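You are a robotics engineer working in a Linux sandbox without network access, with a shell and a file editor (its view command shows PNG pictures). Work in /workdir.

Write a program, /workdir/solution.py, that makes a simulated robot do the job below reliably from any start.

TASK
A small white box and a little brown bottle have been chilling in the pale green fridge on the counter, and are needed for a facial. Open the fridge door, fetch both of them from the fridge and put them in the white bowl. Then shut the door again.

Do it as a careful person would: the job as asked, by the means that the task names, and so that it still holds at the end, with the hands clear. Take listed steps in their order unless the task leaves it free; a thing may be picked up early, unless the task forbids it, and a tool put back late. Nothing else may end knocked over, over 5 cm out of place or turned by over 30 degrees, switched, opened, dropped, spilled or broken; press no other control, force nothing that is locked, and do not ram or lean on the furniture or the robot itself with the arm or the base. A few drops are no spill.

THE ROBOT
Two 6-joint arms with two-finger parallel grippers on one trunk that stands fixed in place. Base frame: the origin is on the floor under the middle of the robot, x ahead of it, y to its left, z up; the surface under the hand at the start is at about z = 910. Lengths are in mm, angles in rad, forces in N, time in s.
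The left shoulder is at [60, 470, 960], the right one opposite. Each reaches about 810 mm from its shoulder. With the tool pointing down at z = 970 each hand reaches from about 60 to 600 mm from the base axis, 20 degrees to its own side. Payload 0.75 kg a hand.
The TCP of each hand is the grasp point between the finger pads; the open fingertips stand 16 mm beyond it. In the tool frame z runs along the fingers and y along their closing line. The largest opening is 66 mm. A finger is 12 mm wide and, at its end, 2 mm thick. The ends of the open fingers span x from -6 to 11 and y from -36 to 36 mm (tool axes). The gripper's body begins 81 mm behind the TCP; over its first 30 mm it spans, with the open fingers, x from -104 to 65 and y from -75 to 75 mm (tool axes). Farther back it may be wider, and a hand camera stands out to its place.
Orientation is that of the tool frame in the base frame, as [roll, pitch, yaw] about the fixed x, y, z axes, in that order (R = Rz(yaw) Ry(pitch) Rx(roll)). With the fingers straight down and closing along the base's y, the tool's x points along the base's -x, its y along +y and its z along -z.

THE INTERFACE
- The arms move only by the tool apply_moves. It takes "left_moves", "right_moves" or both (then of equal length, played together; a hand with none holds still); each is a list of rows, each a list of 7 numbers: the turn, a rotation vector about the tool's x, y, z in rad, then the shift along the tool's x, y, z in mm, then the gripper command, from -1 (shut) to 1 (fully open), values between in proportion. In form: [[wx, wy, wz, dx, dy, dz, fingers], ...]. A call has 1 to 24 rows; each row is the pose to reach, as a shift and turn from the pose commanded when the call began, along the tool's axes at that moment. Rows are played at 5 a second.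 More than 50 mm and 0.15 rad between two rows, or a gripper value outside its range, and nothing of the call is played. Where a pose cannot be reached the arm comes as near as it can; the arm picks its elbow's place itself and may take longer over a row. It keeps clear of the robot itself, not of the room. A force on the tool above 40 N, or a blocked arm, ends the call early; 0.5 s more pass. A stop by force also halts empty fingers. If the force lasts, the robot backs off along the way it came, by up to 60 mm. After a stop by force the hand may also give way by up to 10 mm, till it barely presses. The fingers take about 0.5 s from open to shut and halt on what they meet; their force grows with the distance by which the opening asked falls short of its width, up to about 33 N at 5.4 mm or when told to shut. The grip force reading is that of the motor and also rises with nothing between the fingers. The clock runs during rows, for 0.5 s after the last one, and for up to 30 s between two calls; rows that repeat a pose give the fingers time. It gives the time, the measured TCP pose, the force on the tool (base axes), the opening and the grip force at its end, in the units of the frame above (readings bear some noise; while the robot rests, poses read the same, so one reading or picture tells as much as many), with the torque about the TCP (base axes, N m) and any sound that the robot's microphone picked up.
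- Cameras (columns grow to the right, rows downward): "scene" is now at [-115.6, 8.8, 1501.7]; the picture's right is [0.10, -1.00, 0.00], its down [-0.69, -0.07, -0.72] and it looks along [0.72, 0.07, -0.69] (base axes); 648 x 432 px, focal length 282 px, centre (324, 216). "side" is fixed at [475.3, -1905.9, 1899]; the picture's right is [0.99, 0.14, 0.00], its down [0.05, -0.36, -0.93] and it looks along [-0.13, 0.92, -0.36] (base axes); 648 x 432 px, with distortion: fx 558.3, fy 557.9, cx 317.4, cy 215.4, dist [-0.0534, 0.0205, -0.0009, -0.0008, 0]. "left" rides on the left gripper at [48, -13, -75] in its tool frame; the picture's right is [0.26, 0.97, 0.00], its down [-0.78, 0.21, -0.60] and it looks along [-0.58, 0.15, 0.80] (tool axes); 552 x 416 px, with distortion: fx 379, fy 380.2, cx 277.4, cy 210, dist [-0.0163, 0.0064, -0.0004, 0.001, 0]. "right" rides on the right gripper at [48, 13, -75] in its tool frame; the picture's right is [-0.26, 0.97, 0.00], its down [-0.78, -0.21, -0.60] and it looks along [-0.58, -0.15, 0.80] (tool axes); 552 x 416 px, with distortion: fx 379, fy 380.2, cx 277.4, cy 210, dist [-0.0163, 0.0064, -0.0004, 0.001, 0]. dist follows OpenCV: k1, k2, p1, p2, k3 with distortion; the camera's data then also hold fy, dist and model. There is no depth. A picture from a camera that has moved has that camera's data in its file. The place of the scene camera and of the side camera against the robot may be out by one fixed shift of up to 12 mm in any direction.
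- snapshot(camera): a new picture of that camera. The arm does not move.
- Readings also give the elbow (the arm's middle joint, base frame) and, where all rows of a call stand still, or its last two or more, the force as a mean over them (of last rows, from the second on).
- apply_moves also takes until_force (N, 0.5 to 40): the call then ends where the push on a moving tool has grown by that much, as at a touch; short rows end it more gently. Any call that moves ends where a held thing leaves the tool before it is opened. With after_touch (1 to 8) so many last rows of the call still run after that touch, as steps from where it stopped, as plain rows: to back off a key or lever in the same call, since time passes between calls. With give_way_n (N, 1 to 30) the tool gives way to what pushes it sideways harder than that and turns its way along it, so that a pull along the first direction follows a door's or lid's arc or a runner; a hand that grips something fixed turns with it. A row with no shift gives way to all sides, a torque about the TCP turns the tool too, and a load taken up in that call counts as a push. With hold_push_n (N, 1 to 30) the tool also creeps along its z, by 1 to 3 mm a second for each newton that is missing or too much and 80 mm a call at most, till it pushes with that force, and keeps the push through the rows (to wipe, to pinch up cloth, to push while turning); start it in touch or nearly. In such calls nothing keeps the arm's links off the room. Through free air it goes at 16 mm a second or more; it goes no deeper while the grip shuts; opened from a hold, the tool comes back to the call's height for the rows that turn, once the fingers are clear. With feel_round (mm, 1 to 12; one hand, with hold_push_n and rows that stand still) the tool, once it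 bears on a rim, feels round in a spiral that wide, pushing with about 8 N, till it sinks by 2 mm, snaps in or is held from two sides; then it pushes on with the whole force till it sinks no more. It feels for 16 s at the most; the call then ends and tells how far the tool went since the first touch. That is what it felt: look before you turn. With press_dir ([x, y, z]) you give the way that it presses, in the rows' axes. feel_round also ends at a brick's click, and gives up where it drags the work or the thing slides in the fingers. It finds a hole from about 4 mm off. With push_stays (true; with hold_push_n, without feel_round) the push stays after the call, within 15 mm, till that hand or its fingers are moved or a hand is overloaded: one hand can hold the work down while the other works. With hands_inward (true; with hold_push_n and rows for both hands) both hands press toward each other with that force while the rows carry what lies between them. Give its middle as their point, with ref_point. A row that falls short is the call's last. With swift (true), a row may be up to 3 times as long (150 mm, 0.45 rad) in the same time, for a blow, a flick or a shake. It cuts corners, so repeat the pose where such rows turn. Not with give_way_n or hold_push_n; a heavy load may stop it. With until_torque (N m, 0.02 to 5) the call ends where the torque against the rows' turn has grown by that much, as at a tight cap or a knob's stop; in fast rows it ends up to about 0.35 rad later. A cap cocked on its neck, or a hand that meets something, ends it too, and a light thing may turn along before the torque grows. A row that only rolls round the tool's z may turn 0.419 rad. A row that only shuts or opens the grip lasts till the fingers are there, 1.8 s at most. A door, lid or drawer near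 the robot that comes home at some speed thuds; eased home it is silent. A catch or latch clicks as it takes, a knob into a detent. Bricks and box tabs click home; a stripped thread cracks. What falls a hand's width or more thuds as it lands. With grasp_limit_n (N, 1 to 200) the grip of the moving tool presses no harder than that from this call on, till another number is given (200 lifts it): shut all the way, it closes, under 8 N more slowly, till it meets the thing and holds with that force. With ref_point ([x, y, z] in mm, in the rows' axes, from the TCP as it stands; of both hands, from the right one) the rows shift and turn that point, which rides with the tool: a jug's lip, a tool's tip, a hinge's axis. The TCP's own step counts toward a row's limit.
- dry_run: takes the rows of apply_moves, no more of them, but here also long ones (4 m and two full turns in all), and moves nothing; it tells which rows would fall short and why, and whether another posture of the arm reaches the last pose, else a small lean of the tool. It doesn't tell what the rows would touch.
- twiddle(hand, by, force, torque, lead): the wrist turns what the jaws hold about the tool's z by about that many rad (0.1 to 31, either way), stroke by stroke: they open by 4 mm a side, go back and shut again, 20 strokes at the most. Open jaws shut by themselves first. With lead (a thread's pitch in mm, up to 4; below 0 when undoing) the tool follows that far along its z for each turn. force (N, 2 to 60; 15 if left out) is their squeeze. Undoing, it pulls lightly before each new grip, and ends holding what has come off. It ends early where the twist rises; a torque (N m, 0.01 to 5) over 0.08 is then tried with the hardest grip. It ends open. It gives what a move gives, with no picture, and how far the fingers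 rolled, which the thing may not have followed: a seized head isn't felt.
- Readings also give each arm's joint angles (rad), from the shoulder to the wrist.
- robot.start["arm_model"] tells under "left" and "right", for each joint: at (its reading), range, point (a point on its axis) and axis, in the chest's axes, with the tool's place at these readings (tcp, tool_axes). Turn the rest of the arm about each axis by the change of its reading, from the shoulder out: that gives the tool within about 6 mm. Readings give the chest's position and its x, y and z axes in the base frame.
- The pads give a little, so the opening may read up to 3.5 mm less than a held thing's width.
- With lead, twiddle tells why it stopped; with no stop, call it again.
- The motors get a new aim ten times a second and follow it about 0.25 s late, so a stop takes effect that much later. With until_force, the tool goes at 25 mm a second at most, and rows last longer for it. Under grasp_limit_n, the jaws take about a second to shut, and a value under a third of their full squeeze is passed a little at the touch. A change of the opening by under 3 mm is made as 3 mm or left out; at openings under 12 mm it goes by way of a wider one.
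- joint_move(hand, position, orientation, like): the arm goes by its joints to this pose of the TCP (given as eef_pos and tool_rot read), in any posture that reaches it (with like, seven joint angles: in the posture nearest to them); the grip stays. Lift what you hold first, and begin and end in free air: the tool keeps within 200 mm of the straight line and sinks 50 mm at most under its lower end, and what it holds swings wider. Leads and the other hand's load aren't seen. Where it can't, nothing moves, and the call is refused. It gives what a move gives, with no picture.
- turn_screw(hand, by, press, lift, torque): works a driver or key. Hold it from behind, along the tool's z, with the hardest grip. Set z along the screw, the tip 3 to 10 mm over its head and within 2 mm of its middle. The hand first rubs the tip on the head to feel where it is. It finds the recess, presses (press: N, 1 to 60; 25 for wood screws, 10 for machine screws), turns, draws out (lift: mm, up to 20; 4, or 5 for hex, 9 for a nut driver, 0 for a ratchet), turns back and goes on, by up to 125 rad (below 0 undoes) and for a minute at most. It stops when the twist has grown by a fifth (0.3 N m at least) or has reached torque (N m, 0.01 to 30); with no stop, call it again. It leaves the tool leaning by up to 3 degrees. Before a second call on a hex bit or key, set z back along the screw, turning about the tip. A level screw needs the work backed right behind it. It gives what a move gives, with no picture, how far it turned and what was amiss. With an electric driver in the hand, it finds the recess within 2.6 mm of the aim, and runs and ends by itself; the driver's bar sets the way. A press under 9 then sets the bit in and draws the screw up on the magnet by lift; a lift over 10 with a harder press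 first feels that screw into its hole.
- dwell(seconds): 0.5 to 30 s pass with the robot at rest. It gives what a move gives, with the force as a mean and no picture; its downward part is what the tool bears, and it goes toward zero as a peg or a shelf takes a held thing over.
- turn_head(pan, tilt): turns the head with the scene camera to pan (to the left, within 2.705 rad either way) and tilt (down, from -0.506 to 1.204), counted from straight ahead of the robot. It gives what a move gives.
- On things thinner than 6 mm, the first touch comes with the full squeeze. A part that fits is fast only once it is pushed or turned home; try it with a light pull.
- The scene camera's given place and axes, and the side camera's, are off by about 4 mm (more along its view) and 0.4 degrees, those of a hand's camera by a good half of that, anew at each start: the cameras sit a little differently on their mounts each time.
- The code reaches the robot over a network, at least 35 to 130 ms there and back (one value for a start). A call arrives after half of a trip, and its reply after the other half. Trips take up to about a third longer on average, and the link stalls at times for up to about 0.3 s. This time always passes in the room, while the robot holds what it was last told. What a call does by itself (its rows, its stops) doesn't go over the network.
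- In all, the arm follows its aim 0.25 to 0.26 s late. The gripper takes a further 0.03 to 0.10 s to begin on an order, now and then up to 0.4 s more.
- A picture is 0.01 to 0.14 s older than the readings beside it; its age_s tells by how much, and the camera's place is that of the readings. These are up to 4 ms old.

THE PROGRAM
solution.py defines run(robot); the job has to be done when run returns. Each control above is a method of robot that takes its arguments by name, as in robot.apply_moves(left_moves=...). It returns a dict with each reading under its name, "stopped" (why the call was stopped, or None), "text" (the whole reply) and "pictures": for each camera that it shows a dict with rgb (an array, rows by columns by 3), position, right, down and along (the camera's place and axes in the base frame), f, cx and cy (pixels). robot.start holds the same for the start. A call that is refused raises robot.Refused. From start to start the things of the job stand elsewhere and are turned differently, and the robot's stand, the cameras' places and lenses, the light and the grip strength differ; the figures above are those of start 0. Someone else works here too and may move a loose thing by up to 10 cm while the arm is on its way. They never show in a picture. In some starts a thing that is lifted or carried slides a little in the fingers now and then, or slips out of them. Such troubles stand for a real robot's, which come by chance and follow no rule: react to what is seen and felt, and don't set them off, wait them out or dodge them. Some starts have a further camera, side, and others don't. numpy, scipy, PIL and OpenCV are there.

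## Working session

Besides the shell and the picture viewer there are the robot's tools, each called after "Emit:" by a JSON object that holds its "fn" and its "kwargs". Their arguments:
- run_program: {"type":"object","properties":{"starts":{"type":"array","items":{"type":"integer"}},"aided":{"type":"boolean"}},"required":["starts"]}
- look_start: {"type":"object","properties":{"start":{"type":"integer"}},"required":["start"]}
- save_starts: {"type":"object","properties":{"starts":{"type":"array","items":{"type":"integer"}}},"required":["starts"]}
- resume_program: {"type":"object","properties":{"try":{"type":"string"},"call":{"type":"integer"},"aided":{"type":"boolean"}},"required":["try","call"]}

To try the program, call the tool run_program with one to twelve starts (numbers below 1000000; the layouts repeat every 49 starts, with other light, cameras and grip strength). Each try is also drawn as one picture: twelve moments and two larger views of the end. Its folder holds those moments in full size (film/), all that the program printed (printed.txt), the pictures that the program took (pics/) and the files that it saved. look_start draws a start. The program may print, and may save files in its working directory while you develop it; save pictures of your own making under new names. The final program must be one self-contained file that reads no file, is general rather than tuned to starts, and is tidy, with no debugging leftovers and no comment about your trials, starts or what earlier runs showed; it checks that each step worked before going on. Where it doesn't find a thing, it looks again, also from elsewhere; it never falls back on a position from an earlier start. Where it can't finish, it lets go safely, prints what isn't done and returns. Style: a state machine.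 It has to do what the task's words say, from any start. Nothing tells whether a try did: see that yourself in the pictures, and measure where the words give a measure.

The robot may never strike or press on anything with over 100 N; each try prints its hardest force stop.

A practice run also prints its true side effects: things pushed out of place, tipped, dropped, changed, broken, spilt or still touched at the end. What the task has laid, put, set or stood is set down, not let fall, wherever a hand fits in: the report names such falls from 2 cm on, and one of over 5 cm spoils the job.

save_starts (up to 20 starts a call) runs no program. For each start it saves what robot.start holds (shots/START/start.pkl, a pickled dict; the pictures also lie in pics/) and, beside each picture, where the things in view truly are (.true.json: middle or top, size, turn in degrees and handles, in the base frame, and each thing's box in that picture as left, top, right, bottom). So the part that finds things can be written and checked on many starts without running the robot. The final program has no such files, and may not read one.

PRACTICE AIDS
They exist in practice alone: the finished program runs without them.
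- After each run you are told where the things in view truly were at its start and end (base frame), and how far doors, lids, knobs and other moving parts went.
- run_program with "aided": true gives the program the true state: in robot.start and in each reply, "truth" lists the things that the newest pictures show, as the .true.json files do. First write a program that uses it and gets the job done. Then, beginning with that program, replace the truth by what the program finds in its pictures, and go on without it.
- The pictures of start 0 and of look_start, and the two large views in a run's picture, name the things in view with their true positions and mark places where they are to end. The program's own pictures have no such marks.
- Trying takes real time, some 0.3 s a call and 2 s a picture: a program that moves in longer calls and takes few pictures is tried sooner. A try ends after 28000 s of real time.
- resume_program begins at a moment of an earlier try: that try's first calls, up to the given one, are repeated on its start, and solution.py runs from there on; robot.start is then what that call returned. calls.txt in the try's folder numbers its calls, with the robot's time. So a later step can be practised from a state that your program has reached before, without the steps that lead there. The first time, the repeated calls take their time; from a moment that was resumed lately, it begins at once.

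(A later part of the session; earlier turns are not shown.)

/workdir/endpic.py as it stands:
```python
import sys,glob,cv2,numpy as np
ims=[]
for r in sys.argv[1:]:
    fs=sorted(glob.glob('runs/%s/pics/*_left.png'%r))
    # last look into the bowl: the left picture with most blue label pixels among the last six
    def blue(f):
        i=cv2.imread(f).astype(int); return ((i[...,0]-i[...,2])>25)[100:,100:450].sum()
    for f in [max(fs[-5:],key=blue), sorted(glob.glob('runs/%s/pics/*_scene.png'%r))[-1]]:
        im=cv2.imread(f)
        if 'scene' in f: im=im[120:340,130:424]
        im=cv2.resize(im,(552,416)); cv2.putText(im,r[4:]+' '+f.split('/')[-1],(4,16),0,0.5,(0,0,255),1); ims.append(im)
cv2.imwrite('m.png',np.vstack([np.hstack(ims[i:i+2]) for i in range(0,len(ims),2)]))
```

Emit:
{"fn": "run_program", "kwargs": {"starts": [3283,3284,3285,3286,3287,3288,3289,3290,3291,3292,3293,3294]}}

```text
start 3283: the program ran to its end; ended at 205 s after 167 calls; force stops 0; side effects: none; picture: runs/082_start3283/film.png
truly, at the start (base frame, mm): skincare fridge door middle [463.0, -49.0, 1070.0], turned to 0.0 degrees (shut 0.0, open 115.0); manicure soak bowl middle [364.0, 211.0, 938.0], turned 3.0 degrees; coconut oil bottle middle [430.0, 510.0, 979.0], turned -90.0 degrees; cooling globe middle [400.0, 410.0, 972.0], turned 90.0 degrees; almond oil bottle middle [430.0, 610.0, 979.0], turned -90.0 degrees; cooling globe middle [520.0, 410.0, 972.0], turned 90.0 degrees; teal wax pot middle [400.0, 730.0, 954.0], turned 90.0 degrees; skincare fridge middle [620.0, -50.0, 1065.0], turned -90.0 degrees; jade roller stone middle [550.0, 295.0, 921.0], turned to 1.6 degrees (shut 0.0, open 360.0); massage oil warmer power switch middle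 [626.0, 555.0, 945.0], turned to -10.0 degrees (shut -10.0, open 10.0); jade roller middle [550.0, 233.0, 918.0], turned 180.0 degrees; massage oil warmer middle [680.0, 550.0, 965.0], turned -90.0 degrees
truly, at the end (base frame, mm): skincare fridge door middle [462.0, -53.0, 1070.0], turned to 0.0 degrees (shut 0.0, open 115.0); lavender oil bottle middle [385.0, 199.0, 960.0], turned 77.0 degrees; manicure soak bowl middle [364.0, 211.0, 938.0], turned 3.0 degrees; eye gel box middle [348.0, 212.0, 966.0], turned 83.0 degrees; coconut oil bottle middle [430.0, 510.0, 979.0], turned -90.0 degrees; cooling globe middle [400.0, 410.0, 972.0], turned 90.0 degrees; almond oil bottle middle [430.0, 610.0, 979.0], turned -90.0 degrees; cooling globe middle [520.0, 410.0, 972.0], turned 90.0 degrees; teal wax pot middle [400.0, 730.0, 954.0], turned 90.0 degrees; jade roller stone middle [550.0, 295.0, 921.0], turned to 1.6 degrees (shut 0.0, open 360.0); skincare fridge power switch middle [532.0, -191.0, 960.0], turned to -10.0 degrees (shut -10.0, open 10.0)
truly, parts that move: skincare fridge door turns from 0 (shut) to 115 (open) degrees: 0 at the start, 0 to 99.5 on the way, 0 at the end; jade roller stone turns from 0 (shut) to 360 (open) degrees: 1.6 at the start, 1.6 to 1.6 on the way, 1.6 at the end; massage oil warmer power switch turns from -10 (shut) to 10 (open) degrees: -10 at the start, -10 to -10 on the way, -10 at the end; skincare fridge power switch turns from -10 (shut) to 10 (open) degrees: -10 at the start, -10 to -10 on the way, -10 at the end
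open_door: the door sticks
Both are in the bowl and the door is shut.

start 3284: the program ran to its end; ended at 209 s after 164 calls; force stops 0; side effects: none; picture: runs/082_start3284/film.png
truly, at the start (base frame, mm): skincare fridge door middle [513.0, 1.0, 1070.0], turned to 0.0 degrees (shut 0.0, open 115.0); manicure soak bowl middle [487.0, 298.0, 938.0], turned -177.0 degrees
truly, at the end (base frame, mm): skincare fridge door middle [511.0, 5.0, 1070.0], turned to 0.0 degrees (shut 0.0, open 115.0); lavender oil bottle middle [509.0, 302.0, 961.0], turned 108.0 degrees; manicure soak bowl middle [487.0, 298.0, 938.0], turned -177.0 degrees; eye gel box middle [470.0, 297.0, 966.0], turned 97.0 degrees; cooling globe middle [450.0, 460.0, 972.0], turned 90.0 degrees; coconut oil bottle middle [480.0, 560.0, 979.0], turned -90.0 degrees; almond oil bottle middle [480.0, 660.0, 979.0], turned -90.0 degrees; cooling globe middle [570.0, 460.0, 972.0], turned 90.0 degrees
truly, parts that move: skincare fridge door turns from 0 (shut) to 115 (open) degrees: 0 at the start, 0 to 95.4 on the way, 0 at the end; jade roller stone turns from 0 (shut) to 360 (open) degrees: 1.6 at the start, 1.6 to 1.6 on the way, 1.6 at the end; massage oil warmer power switch turns from -10 (shut) to 10 (open) degrees: -10 at the start, -10 to -10 on the way, -10 at the end
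Both are in the bowl and the door is shut.

start 3285: the program ran to its end; ended at 177 s after 145 calls; force stops 0; side effects: none; picture: runs/082_start3285/film.png
truly, at the start (base frame, mm): skincare fridge door middle [463.0, -49.0, 1070.0], turned to 0.0 degrees (shut 0.0, open 115.0); manicure soak bowl middle [403.0, 282.0, 938.0], turned -23.0 degrees; skincare fridge middle [620.0, -50.0, 1065.0], turned -90.0 degrees; jade roller middle [550.0, 233.0, 918.0], turned 180.0 degrees; cooling globe middle [400.0, 410.0, 972.0], turned 90.0 degrees; jade roller stone middle [550.0, 295.0, 921.0], turned to 1.6 degrees (shut 0.0, open 360.0)
truly, at the end (base frame, mm): skincare fridge door middle [461.0, -47.0, 1070.0], turned to 0.0 degrees (shut 0.0, open 115.0); lavender oil bottle middle [428.0, 281.0, 960.0], turned 103.0 degrees; manicure soak bowl middle [403.0, 282.0, 938.0], turned -23.0 degrees; eye gel box middle [386.0, 282.0, 966.0], turned 109.0 degrees; coconut oil bottle middle [430.0, 510.0, 979.0], turned -90.0 degrees; cooling globe middle [400.0, 410.0, 972.0], turned 90.0 degrees; almond oil bottle middle [430.0, 610.0, 979.0], turned -90.0 degrees; cooling globe middle [520.0, 410.0, 972.0], turned 90.0 degrees; teal wax pot middle [400.0, 730.0, 954.0], turned 90.0 degrees; jade roller stone middle [550.0, 295.0, 921.0], turned to 1.6 degrees (shut 0.0, open 360.0)
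truly, parts that move: skincare fridge door turns from 0 (shut) to 115 (open) degrees: 0 at the start, 0 to 96.1 on the way, 0 at the end; jade roller stone turns from 0 (shut) to 360 (open) degrees: 1.6 at the start, 1.6 to 1.6 on the way, 1.6 at the end; massage oil warmer power switch turns from -10 (shut) to 10 (open) degrees: -10 at the start, -10 to -10 on the way, -10 at the end
Both are in the bowl and the door is shut.

start 3286: the program ran to its end; ended at 175 s after 143 calls; force stops 0; side effects: none; picture: runs/082_start3286/film.png
truly, at the start (base frame, mm): skincare fridge door middle [463.0, -49.0, 1070.0], turned to 0.0 degrees (shut 0.0, open 115.0); manicure soak bowl middle [388.0, 195.0, 938.0], turned 4.0 degrees; skincare fridge power switch middle [530.0, -189.0, 960.0], turned to -10.0 degrees (shut -10.0, open 10.0); skincare fridge middle [620.0, -50.0, 1065.0], turned -90.0 degrees; cooling globe middle [400.0, 410.0, 972.0], turned 90.0 degrees; jade roller middle [550.0, 233.0, 918.0], turned 180.0 degrees; jade roller stone middle [550.0, 295.0, 921.0], turned to 1.6 degrees (shut 0.0, open 360.0)
truly, at the end (base frame, mm): skincare fridge door middle [462.0, -49.0, 1070.0], turned to 0.0 degrees (shut 0.0, open 115.0); lavender oil bottle middle [412.0, 184.0, 960.0], turned 92.0 degrees; manicure soak bowl middle [388.0, 195.0, 938.0], turned 4.0 degrees; eye gel box middle [372.0, 194.0, 966.0], turned 85.0 degrees; coconut oil bottle middle [430.0, 510.0, 979.0], turned -90.0 degrees; cooling globe middle [400.0, 410.0, 972.0], turned 90.0 degrees; almond oil bottle middle [430.0, 610.0, 979.0], turned -90.0 degrees; cooling globe middle [520.0, 410.0, 972.0], turned 90.0 degrees; teal wax pot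 middle [400.0, 730.0, 954.0], turned 90.0 degrees; jade roller stone middle [550.0, 295.0, 921.0], turned to 1.6 degrees (shut 0.0, open 360.0); skincare fridge power switch middle [530.0, -189.0, 960.0], turned to -10.0 degrees (shut -10.0, open 10.0)
truly, parts that move: skincare fridge door turns from 0 (shut) to 115 (open) degrees: 0 at the start, 0 to 94.7 on the way, 0 at the end; skincare fridge power switch turns from -10 (shut) to 10 (open) degrees: -10 at the start, -10 to -10 on the way, -10 at the end; jade roller stone turns from 0 (shut) to 360 (open) degrees: 1.6 at the start, 1.6 to 1.6 on the way, 1.6 at the end; massage oil warmer power switch turns from -10 (shut) to 10 (open) degrees: -10 at the start, -10 to -10 on the way, -10 at the end
Both are in the bowl and the door is shut.

start 3287: the program ran to its end; ended at 196 s after 162 calls; force stops 0; side effects: none; picture: runs/082_start3287/film.png
truly, at the start (base frame, mm): skincare fridge door middle [513.0, 51.0, 1070.0], turned to 0.0 degrees (shut 0.0, open 115.0); manicure soak bowl middle [412.0, 376.0, 938.0], turned 51.0 degrees; cooling globe middle [450.0, 510.0, 972.0], turned 90.0 degrees; jade roller middle [600.0, 333.0, 918.0], turned 180.0 degrees; skincare fridge middle [670.0, 50.0, 1065.0], turned -90.0 degrees; jade roller stone middle [600.0, 395.0, 921.0], turned to 1.6 degrees (shut 0.0, open 360.0)
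truly, at the end (base frame, mm): skincare fridge door middle [512.0, 52.0, 1070.0], turned to 0.0 degrees (shut 0.0, open 115.0); lavender oil bottle middle [435.0, 379.0, 960.0], turned 113.0 degrees; manicure soak bowl middle [412.0, 376.0, 938.0], turned 51.0 degrees; eye gel box middle [397.0, 372.0, 966.0], turned 99.0 degrees; cooling globe middle [450.0, 510.0, 972.0], turned 90.0 degrees; coconut oil bottle middle [480.0, 610.0, 979.0], turned -90.0 degrees; cooling globe middle [570.0, 510.0, 972.0], turned 90.0 degrees; almond oil bottle middle [480.0, 710.0, 979.0], turned -90.0 degrees; jade roller stone middle [600.0, 395.0, 921.0], turned to 1.6 degrees (shut 0.0, open 360.0)
truly, parts that move: skincare fridge door turns from 0 (shut) to 115 (open) degrees: 0 at the start, 0 to 94.7 on the way, 0 at the end; jade roller stone turns from 0 (shut) to 360 (open) degrees: 1.6 at the start, 1.6 to 1.6 on the way, 1.6 at the end; massage oil warmer power switch turns from -10 (shut) to 10 (open) degrees: -10 at the start, -10 to -10 on the way, -10 at the end
Both are in the bowl and the door is shut.

start 3288: the program ran to its end; ended at 178 s after 146 calls; force stops 0; side effects: none; picture: runs/082_start3288/film.png
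truly, at the start (base frame, mm): skincare fridge door middle [463.0, -49.0, 1070.0], turned to 0.0 degrees (shut 0.0, open 115.0); manicure soak bowl middle [414.0, 183.0, 938.0], turned 96.0 degrees; coconut oil bottle middle [430.0, 510.0, 979.0], turned -90.0 degrees; cooling globe middle [400.0, 410.0, 972.0], turned 90.0 degrees; almond oil bottle middle [430.0, 610.0, 979.0], turned -90.0 degrees; cooling globe middle [520.0, 410.0, 972.0], turned 90.0 degrees; skincare fridge power switch middle [530.0, -189.0, 960.0], turned to -10.0 degrees (shut -10.0, open 10.0); teal wax pot middle [400.0, 730.0, 954.0], turned 90.0 degrees; skincare fridge middle [620.0, -50.0, 1065.0], turned -90.0 degrees; jade roller stone middle [550.0, 295.0, 921.0], turned to 1.6 degrees (shut 0.0, open 360.0); massage oil warmer power switch middle [626.0, 555.0, 945.0], turned to -10.0 degrees (shut -10.0, open 10.0); jade roller middle [550.0, 233.0, 918.0], turned 180.0 degrees; massage oil warmer middle [680.0, 550.0, 965.0], turned -90.0 degrees
truly, at the end (base frame, mm): skincare fridge door middle [462.0, -46.0, 1070.0], turned to 0.0 degrees (shut 0.0, open 115.0); lavender oil bottle middle [437.0, 186.0, 960.0], turned 97.0 degrees; manicure soak bowl middle [414.0, 183.0, 938.0], turned 96.0 degrees; eye gel box middle [393.0, 185.0, 966.0], turned 78.0 degrees; coconut oil bottle middle [430.0, 510.0, 979.0], turned -90.0 degrees; cooling globe middle [400.0, 410.0, 972.0], turned 90.0 degrees; almond oil bottle middle [430.0, 610.0, 979.0], turned -90.0 degrees; cooling globe middle [520.0, 410.0, 972.0], turned 90.0 degrees; teal wax pot middle [400.0, 730.0, 954.0], turned 90.0 degrees; jade roller stone middle [550.0, 295.0, 921.0], turned to 1.6 degrees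 (shut 0.0, open 360.0); skincare fridge power switch middle [527.0, -187.0, 960.0], turned to -10.0 degrees (shut -10.0, open 10.0)
truly, parts that move: skincare fridge door turns from 0 (shut) to 115 (open) degrees: 0 at the start, 0 to 94.8 on the way, 0 at the end; skincare fridge power switch turns from -10 (shut) to 10 (open) degrees: -10 at the start, -10 to -10 on the way, -10 at the end; jade roller stone turns from 0 (shut) to 360 (open) degrees: 1.6 at the start, 1.6 to 1.6 on the way, 1.6 at the end; massage oil warmer power switch turns from -10 (shut) to 10 (open) degrees: -10 at the start, -10 to -10 on the way, -10 at the end
Both are in the bowl and the door is shut.

start 3289: the program ran to its end; ended at 174 s after 148 calls; force stops 0; side effects: none; picture: runs/082_start3289/film.png
truly, at the start (base frame, mm): skincare fridge door middle [463.0, -49.0, 1070.0], turned to 0.0 degrees (shut 0.0, open 115.0); manicure soak bowl middle [347.0, 194.0, 938.0], turned -43.0 degrees; skincare fridge power switch middle [530.0, -189.0, 960.0], turned to -10.0 degrees (shut -10.0, open 10.0); skincare fridge middle [620.0, -50.0, 1065.0], turned -90.0 degrees; jade roller middle [550.0, 233.0, 918.0], turned 180.0 degrees; cooling globe middle [400.0, 410.0, 972.0], turned 90.0 degrees; jade roller stone middle [550.0, 295.0, 921.0], turned to 1.6 degrees (shut 0.0, open 360.0)
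truly, at the end (base frame, mm): skincare fridge door middle [461.0, -48.0, 1070.0], turned to 0.0 degrees (shut 0.0, open 115.0); lavender oil bottle middle [365.0, 190.0, 960.0], turned 84.0 degrees; manicure soak bowl middle [347.0, 194.0, 938.0], turned -43.0 degrees; eye gel box middle [325.0, 199.0, 966.0], turned 73.0 degrees; coconut oil bottle middle [430.0, 510.0, 979.0], turned -90.0 degrees; cooling globe middle [400.0, 410.0, 972.0], turned 90.0 degrees; almond oil bottle middle [430.0, 610.0, 979.0], turned -90.0 degrees; cooling globe middle [520.0, 410.0, 972.0], turned 90.0 degrees; teal wax pot middle [400.0, 730.0, 954.0], turned 90.0 degrees; jade roller stone middle [550.0, 295.0, 921.0], turned to 1.6 degrees (shut 0.0, open 360.0); skincare fridge power switch middle [527.0, -189.0, 960.0], turned to -10.0 degrees (shut -10.0, open 10.0)
truly, parts that move: skincare fridge door turns from 0 (shut) to 115 (open) degrees: 0 at the start, 0 to 96.5 on the way, 0 at the end; skincare fridge power switch turns from -10 (shut) to 10 (open) degrees: -10 at the start, -10 to -10 on the way, -10 at the end; jade roller stone turns from 0 (shut) to 360 (open) degrees: 1.6 at the start, 1.6 to 1.6 on the way, 1.6 at the end
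Both are in the bowl and the door is shut.

start 3290: the program ran to its end; ended at 172 s after 148 calls; force stops 0; side effects: none; picture: runs/082_start3290/film.png
truly, at the start (base frame, mm): skincare fridge door middle [463.0, -49.0, 1070.0], turned to 0.0 degrees (shut 0.0, open 115.0); manicure soak bowl middle [341.0, 279.0, 938.0], turned -6.0 degrees; jade roller middle [550.0, 233.0, 918.0], turned 180.0 degrees; skincare fridge middle [620.0, -50.0, 1065.0], turned -90.0 degrees; cooling globe middle [400.0, 410.0, 972.0], turned 90.0 degrees; jade roller stone middle [550.0, 295.0, 921.0], turned to 1.6 degrees (shut 0.0, open 360.0)
truly, at the end (base frame, mm): skincare fridge door middle [461.0, -48.0, 1070.0], turned to 0.0 degrees (shut 0.0, open 115.0); lavender oil bottle middle [363.0, 269.0, 960.0], turned 80.0 degrees; manicure soak bowl middle [341.0, 279.0, 938.0], turned -6.0 degrees; eye gel box middle [323.0, 282.0, 966.0], turned 81.0 degrees; coconut oil bottle middle [430.0, 510.0, 979.0], turned -90.0 degrees; cooling globe middle [400.0, 410.0, 972.0], turned 90.0 degrees; almond oil bottle middle [430.0, 610.0, 979.0], turned -90.0 degrees; cooling globe middle [520.0, 410.0, 972.0], turned 90.0 degrees; teal wax pot middle [400.0, 730.0, 954.0], turned 90.0 degrees; jade roller stone middle [550.0, 295.0, 921.0], turned to 1.6 degrees (shut 0.0, open 360.0)
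truly, parts that move: skincare fridge door turns from 0 (shut) to 115 (open) degrees: 0 at the start, 0 to 96.1 on the way, 0 at the end; jade roller stone turns from 0 (shut) to 360 (open) degrees: 1.6 at the start, 1.6 to 1.6 on the way, 1.6 at the end; skincare fridge power switch turns from -10 (shut) to 10 (open) degrees: -10 at the start, -10 to -10 on the way, -10 at the end
Both are in the bowl and the door is shut.

start 3291: the program ran to its end; ended at 215 s after 173 calls; force stops 0; side effects: none; picture: runs/082_start3291/film.png
truly, at the start (base frame, mm): skincare fridge door middle [563.0, 51.0, 1070.0], turned to 0.0 degrees (shut 0.0, open 115.0); manicure soak bowl middle [520.0, 339.0, 938.0], turned 76.0 degrees; cooling globe middle [500.0, 510.0, 972.0], turned 90.0 degrees
truly, at the end (base frame, mm): skincare fridge door middle [559.0, 54.0, 1070.0], turned to 0.0 degrees (shut 0.0, open 115.0); lavender oil bottle middle [536.0, 343.0, 960.0], turned 109.0 degrees; manicure soak bowl middle [520.0, 339.0, 938.0], turned 76.0 degrees; eye gel box middle [497.0, 333.0, 966.0], turned 102.0 degrees; cooling globe middle [500.0, 510.0, 972.0], turned 90.0 degrees; coconut oil bottle middle [530.0, 610.0, 979.0], turned -90.0 degrees; almond oil bottle middle [530.0, 710.0, 979.0], turned -90.0 degrees; cooling globe middle [620.0, 510.0, 972.0], turned 90.0 degrees
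truly, parts that move: skincare fridge door turns from 0 (shut) to 115 (open) degrees: 0 at the start, 0 to 96.5 on the way, 0 at the end; jade roller stone turns from 0 (shut) to 360 (open) degrees: 1.6 at the start, 1.6 to 1.6 on the way, 1.6 at the end; massage oil warmer power switch turns from -10 (shut) to 10 (open) degrees: -10 at the start, -10 to -10 on the way, -10 at the end; skincare fridge power switch turns from -10 (shut) to 10 (open) degrees: -10 at the start, -10 to -10 on the way, -10 at the end
Both are in the bowl and the door is shut.

start 3292: the program ran to its end; ended at 291 s after 233 calls; force stops 0; side effects: none; picture: runs/082_start3292/film.png
truly, at the start (base frame, mm): skincare fridge door middle [513.0, 1.0, 1070.0], turned to 0.0 degrees (shut 0.0, open 115.0); manicure soak bowl middle [367.0, 246.0, 938.0], turned 69.0 degrees; eye gel box middle [550.0, -20.0, 1010.0], turned 90.0 degrees; cooling globe middle [450.0, 460.0, 972.0], turned 90.0 degrees; jade roller middle [600.0, 283.0, 918.0], turned 180.0 degrees
truly, at the end (base frame, mm): skincare fridge door middle [512.0, 2.0, 1070.0], turned to 0.0 degrees (shut 0.0, open 115.0); lavender oil bottle middle [388.0, 242.0, 960.0], turned -129.0 degrees; manicure soak bowl middle [367.0, 246.0, 938.0], turned 69.0 degrees; eye gel box middle [345.0, 249.0, 966.0], turned -103.0 degrees; cooling globe middle [450.0, 460.0, 972.0], turned 90.0 degrees; coconut oil bottle middle [480.0, 560.0, 979.0], turned -90.0 degrees; almond oil bottle middle [480.0, 660.0, 979.0], turned -90.0 degrees; cooling globe middle [570.0, 460.0, 972.0], turned 90.0 degrees; jade roller stone middle [600.0, 345.0, 921.0], turned to 1.6 degrees (shut 0.0, open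 360.0)
truly, parts that move: skincare fridge door turns from 0 (shut) to 115 (open) degrees: 0 at the start, 0 to 96.5 on the way, 0 at the end; jade roller stone turns from 0 (shut) to 360 (open) degrees: 1.6 at the start, 1.6 to 1.6 on the way, 1.6 at the end; skincare fridge power switch turns from -10 (shut) to 10 (open) degrees: -10 at the start, -10 to -10 on the way, -10 at the end; right warming counter cupboard door turns from 0 (shut) to 94 (open) degrees: 0 at the start, 0 to 0 on the way, 0 at the end
lift: the bottle slipped out of the fingers
lift: the box slipped out of the fingers
Both are in the bowl and the door is shut.

start 3293: the program ran to its end; ended at 179 s after 147 calls; force stops 2, the hardest at 40 N; side effects: none; picture: runs/082_start3293/film.png
truly, at the start (base frame, mm): skincare fridge door middle [463.0, -149.0, 1070.0], turned to 0.0 degrees (shut 0.0, open 115.0); manicure soak bowl middle [345.0, 131.0, 938.0], turned 146.0 degrees; almond oil bottle middle [430.0, 510.0, 979.0], turned -90.0 degrees; coconut oil bottle middle [430.0, 410.0, 979.0], turned -90.0 degrees; cooling globe middle [400.0, 310.0, 972.0], turned 90.0 degrees; teal wax pot middle [400.0, 630.0, 954.0], turned 90.0 degrees; cooling globe middle [520.0, 310.0, 972.0], turned 90.0 degrees; skincare fridge middle [620.0, -150.0, 1065.0], turned -90.0 degrees; massage oil warmer power switch middle [626.0, 455.0, 945.0], turned to -10.0 degrees (shut -10.0, open 10.0); massage oil warmer middle [680.0, 450.0, 965.0], turned -90.0 degrees
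truly, at the end (base frame, mm): skincare fridge door middle [460.0, -141.0, 1070.0], turned to 0.0 degrees (shut 0.0, open 115.0); lavender oil bottle middle [372.0, 124.0, 960.0], turned 93.0 degrees; manicure soak bowl middle [345.0, 131.0, 938.0], turned 146.0 degrees; eye gel box middle [335.0, 148.0, 966.0], turned 109.0 degrees; coconut oil bottle middle [430.0, 410.0, 979.0], turned -90.0 degrees; almond oil bottle middle [430.0, 510.0, 979.0], turned -90.0 degrees; cooling globe middle [400.0, 310.0, 972.0], turned 90.0 degrees; teal wax pot middle [400.0, 630.0, 954.0], turned 90.0 degrees; cooling globe middle [520.0, 310.0, 972.0], turned 90.0 degrees; massage oil warmer power switch middle [626.0, 455.0, 945.0], turned to -10.0 degrees (shut -10.0, open 10.0)
truly, parts that move: skincare fridge door turns from 0 (shut) to 115 (open) degrees: 0 at the start, 0 to 96.9 on the way, 0 at the end; massage oil warmer power switch turns from -10 (shut) to 10 (open) degrees: -10 at the start, -10 to -10 on the way, -10 at the end; jade roller stone turns from 0 (shut) to 360 (open) degrees: 1.6 at the start, 1.6 to 1.6 on the way, 1.6 at the end; skincare fridge power switch turns from -10 (shut) to 10 (open) degrees: -10 at the start, -10 to -10 on the way, -10 at the end
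Both are in the bowl and the door is shut.

start 3294: the program ran to its end; ended at 255 s after 219 calls; force stops 2, the hardest at 40 N; side effects: none; picture: runs/082_start3294/film.png
truly, at the start (base frame, mm): skincare fridge door middle [463.0, -49.0, 1070.0], turned to 0.0 degrees (shut 0.0, open 115.0); manicure soak bowl middle [343.0, 292.0, 938.0], turned 12.0 degrees; jade roller middle [550.0, 233.0, 918.0], turned 180.0 degrees; cooling globe middle [400.0, 410.0, 972.0], turned 90.0 degrees; skincare fridge middle [620.0, -50.0, 1065.0], turned -90.0 degrees; jade roller stone middle [550.0, 295.0, 921.0], turned to 1.6 degrees (shut 0.0, open 360.0)
truly, at the end (base frame, mm): skincare fridge door middle [438.0, -50.0, 1070.0], turned to 0.0 degrees (shut 0.0, open 115.0); lavender oil bottle middle [360.0, 299.0, 960.0], turned 82.0 degrees; manicure soak bowl middle [343.0, 292.0, 938.0], turned 12.0 degrees; eye gel box middle [321.0, 292.0, 966.0], turned 83.0 degrees; coconut oil bottle middle [430.0, 510.0, 979.0], turned -90.0 degrees; cooling globe middle [400.0, 410.0, 972.0], turned 90.0 degrees; almond oil bottle middle [430.0, 610.0, 979.0], turned -90.0 degrees; cooling globe middle [520.0, 410.0, 972.0], turned 90.0 degrees; teal wax pot middle [400.0, 730.0, 954.0], turned 90.0 degrees; skincare fridge power switch middle [514.0, -185.0, 960.0], turned to -10.0 degrees (shut -10.0, open 10.0); jade roller stone middle [550.0, 295.0, 921.0], turned to 1.6 degrees (shut 0.0, open 360.0)
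truly, parts that move: skincare fridge door turns from 0 (shut) to 115 (open) degrees: 0 at the start, 0 to 100.6 on the way, 0 at the end; jade roller stone turns from 0 (shut) to 360 (open) degrees: 1.6 at the start, 1.6 to 1.6 on the way, 1.6 at the end; massage oil warmer power switch turns from -10 (shut) to 10 (open) degrees: -10 at the start, -10 to -10 on the way, -10 at the end; skincare fridge power switch turns from -10 (shut) to 10 (open) degrees: -10 at the start, -10 to -10 on the way, -10 at the end
open_door: the door sticks
open_door: the door sticks
open_door: the door has not come along
Both are in the bowl and the door is shut.
```

```bash
cd /workdir && cmp solution.py final_082.py && python3 endpic.py 082_start3292 082_start3294
```

```text
(no output)
```

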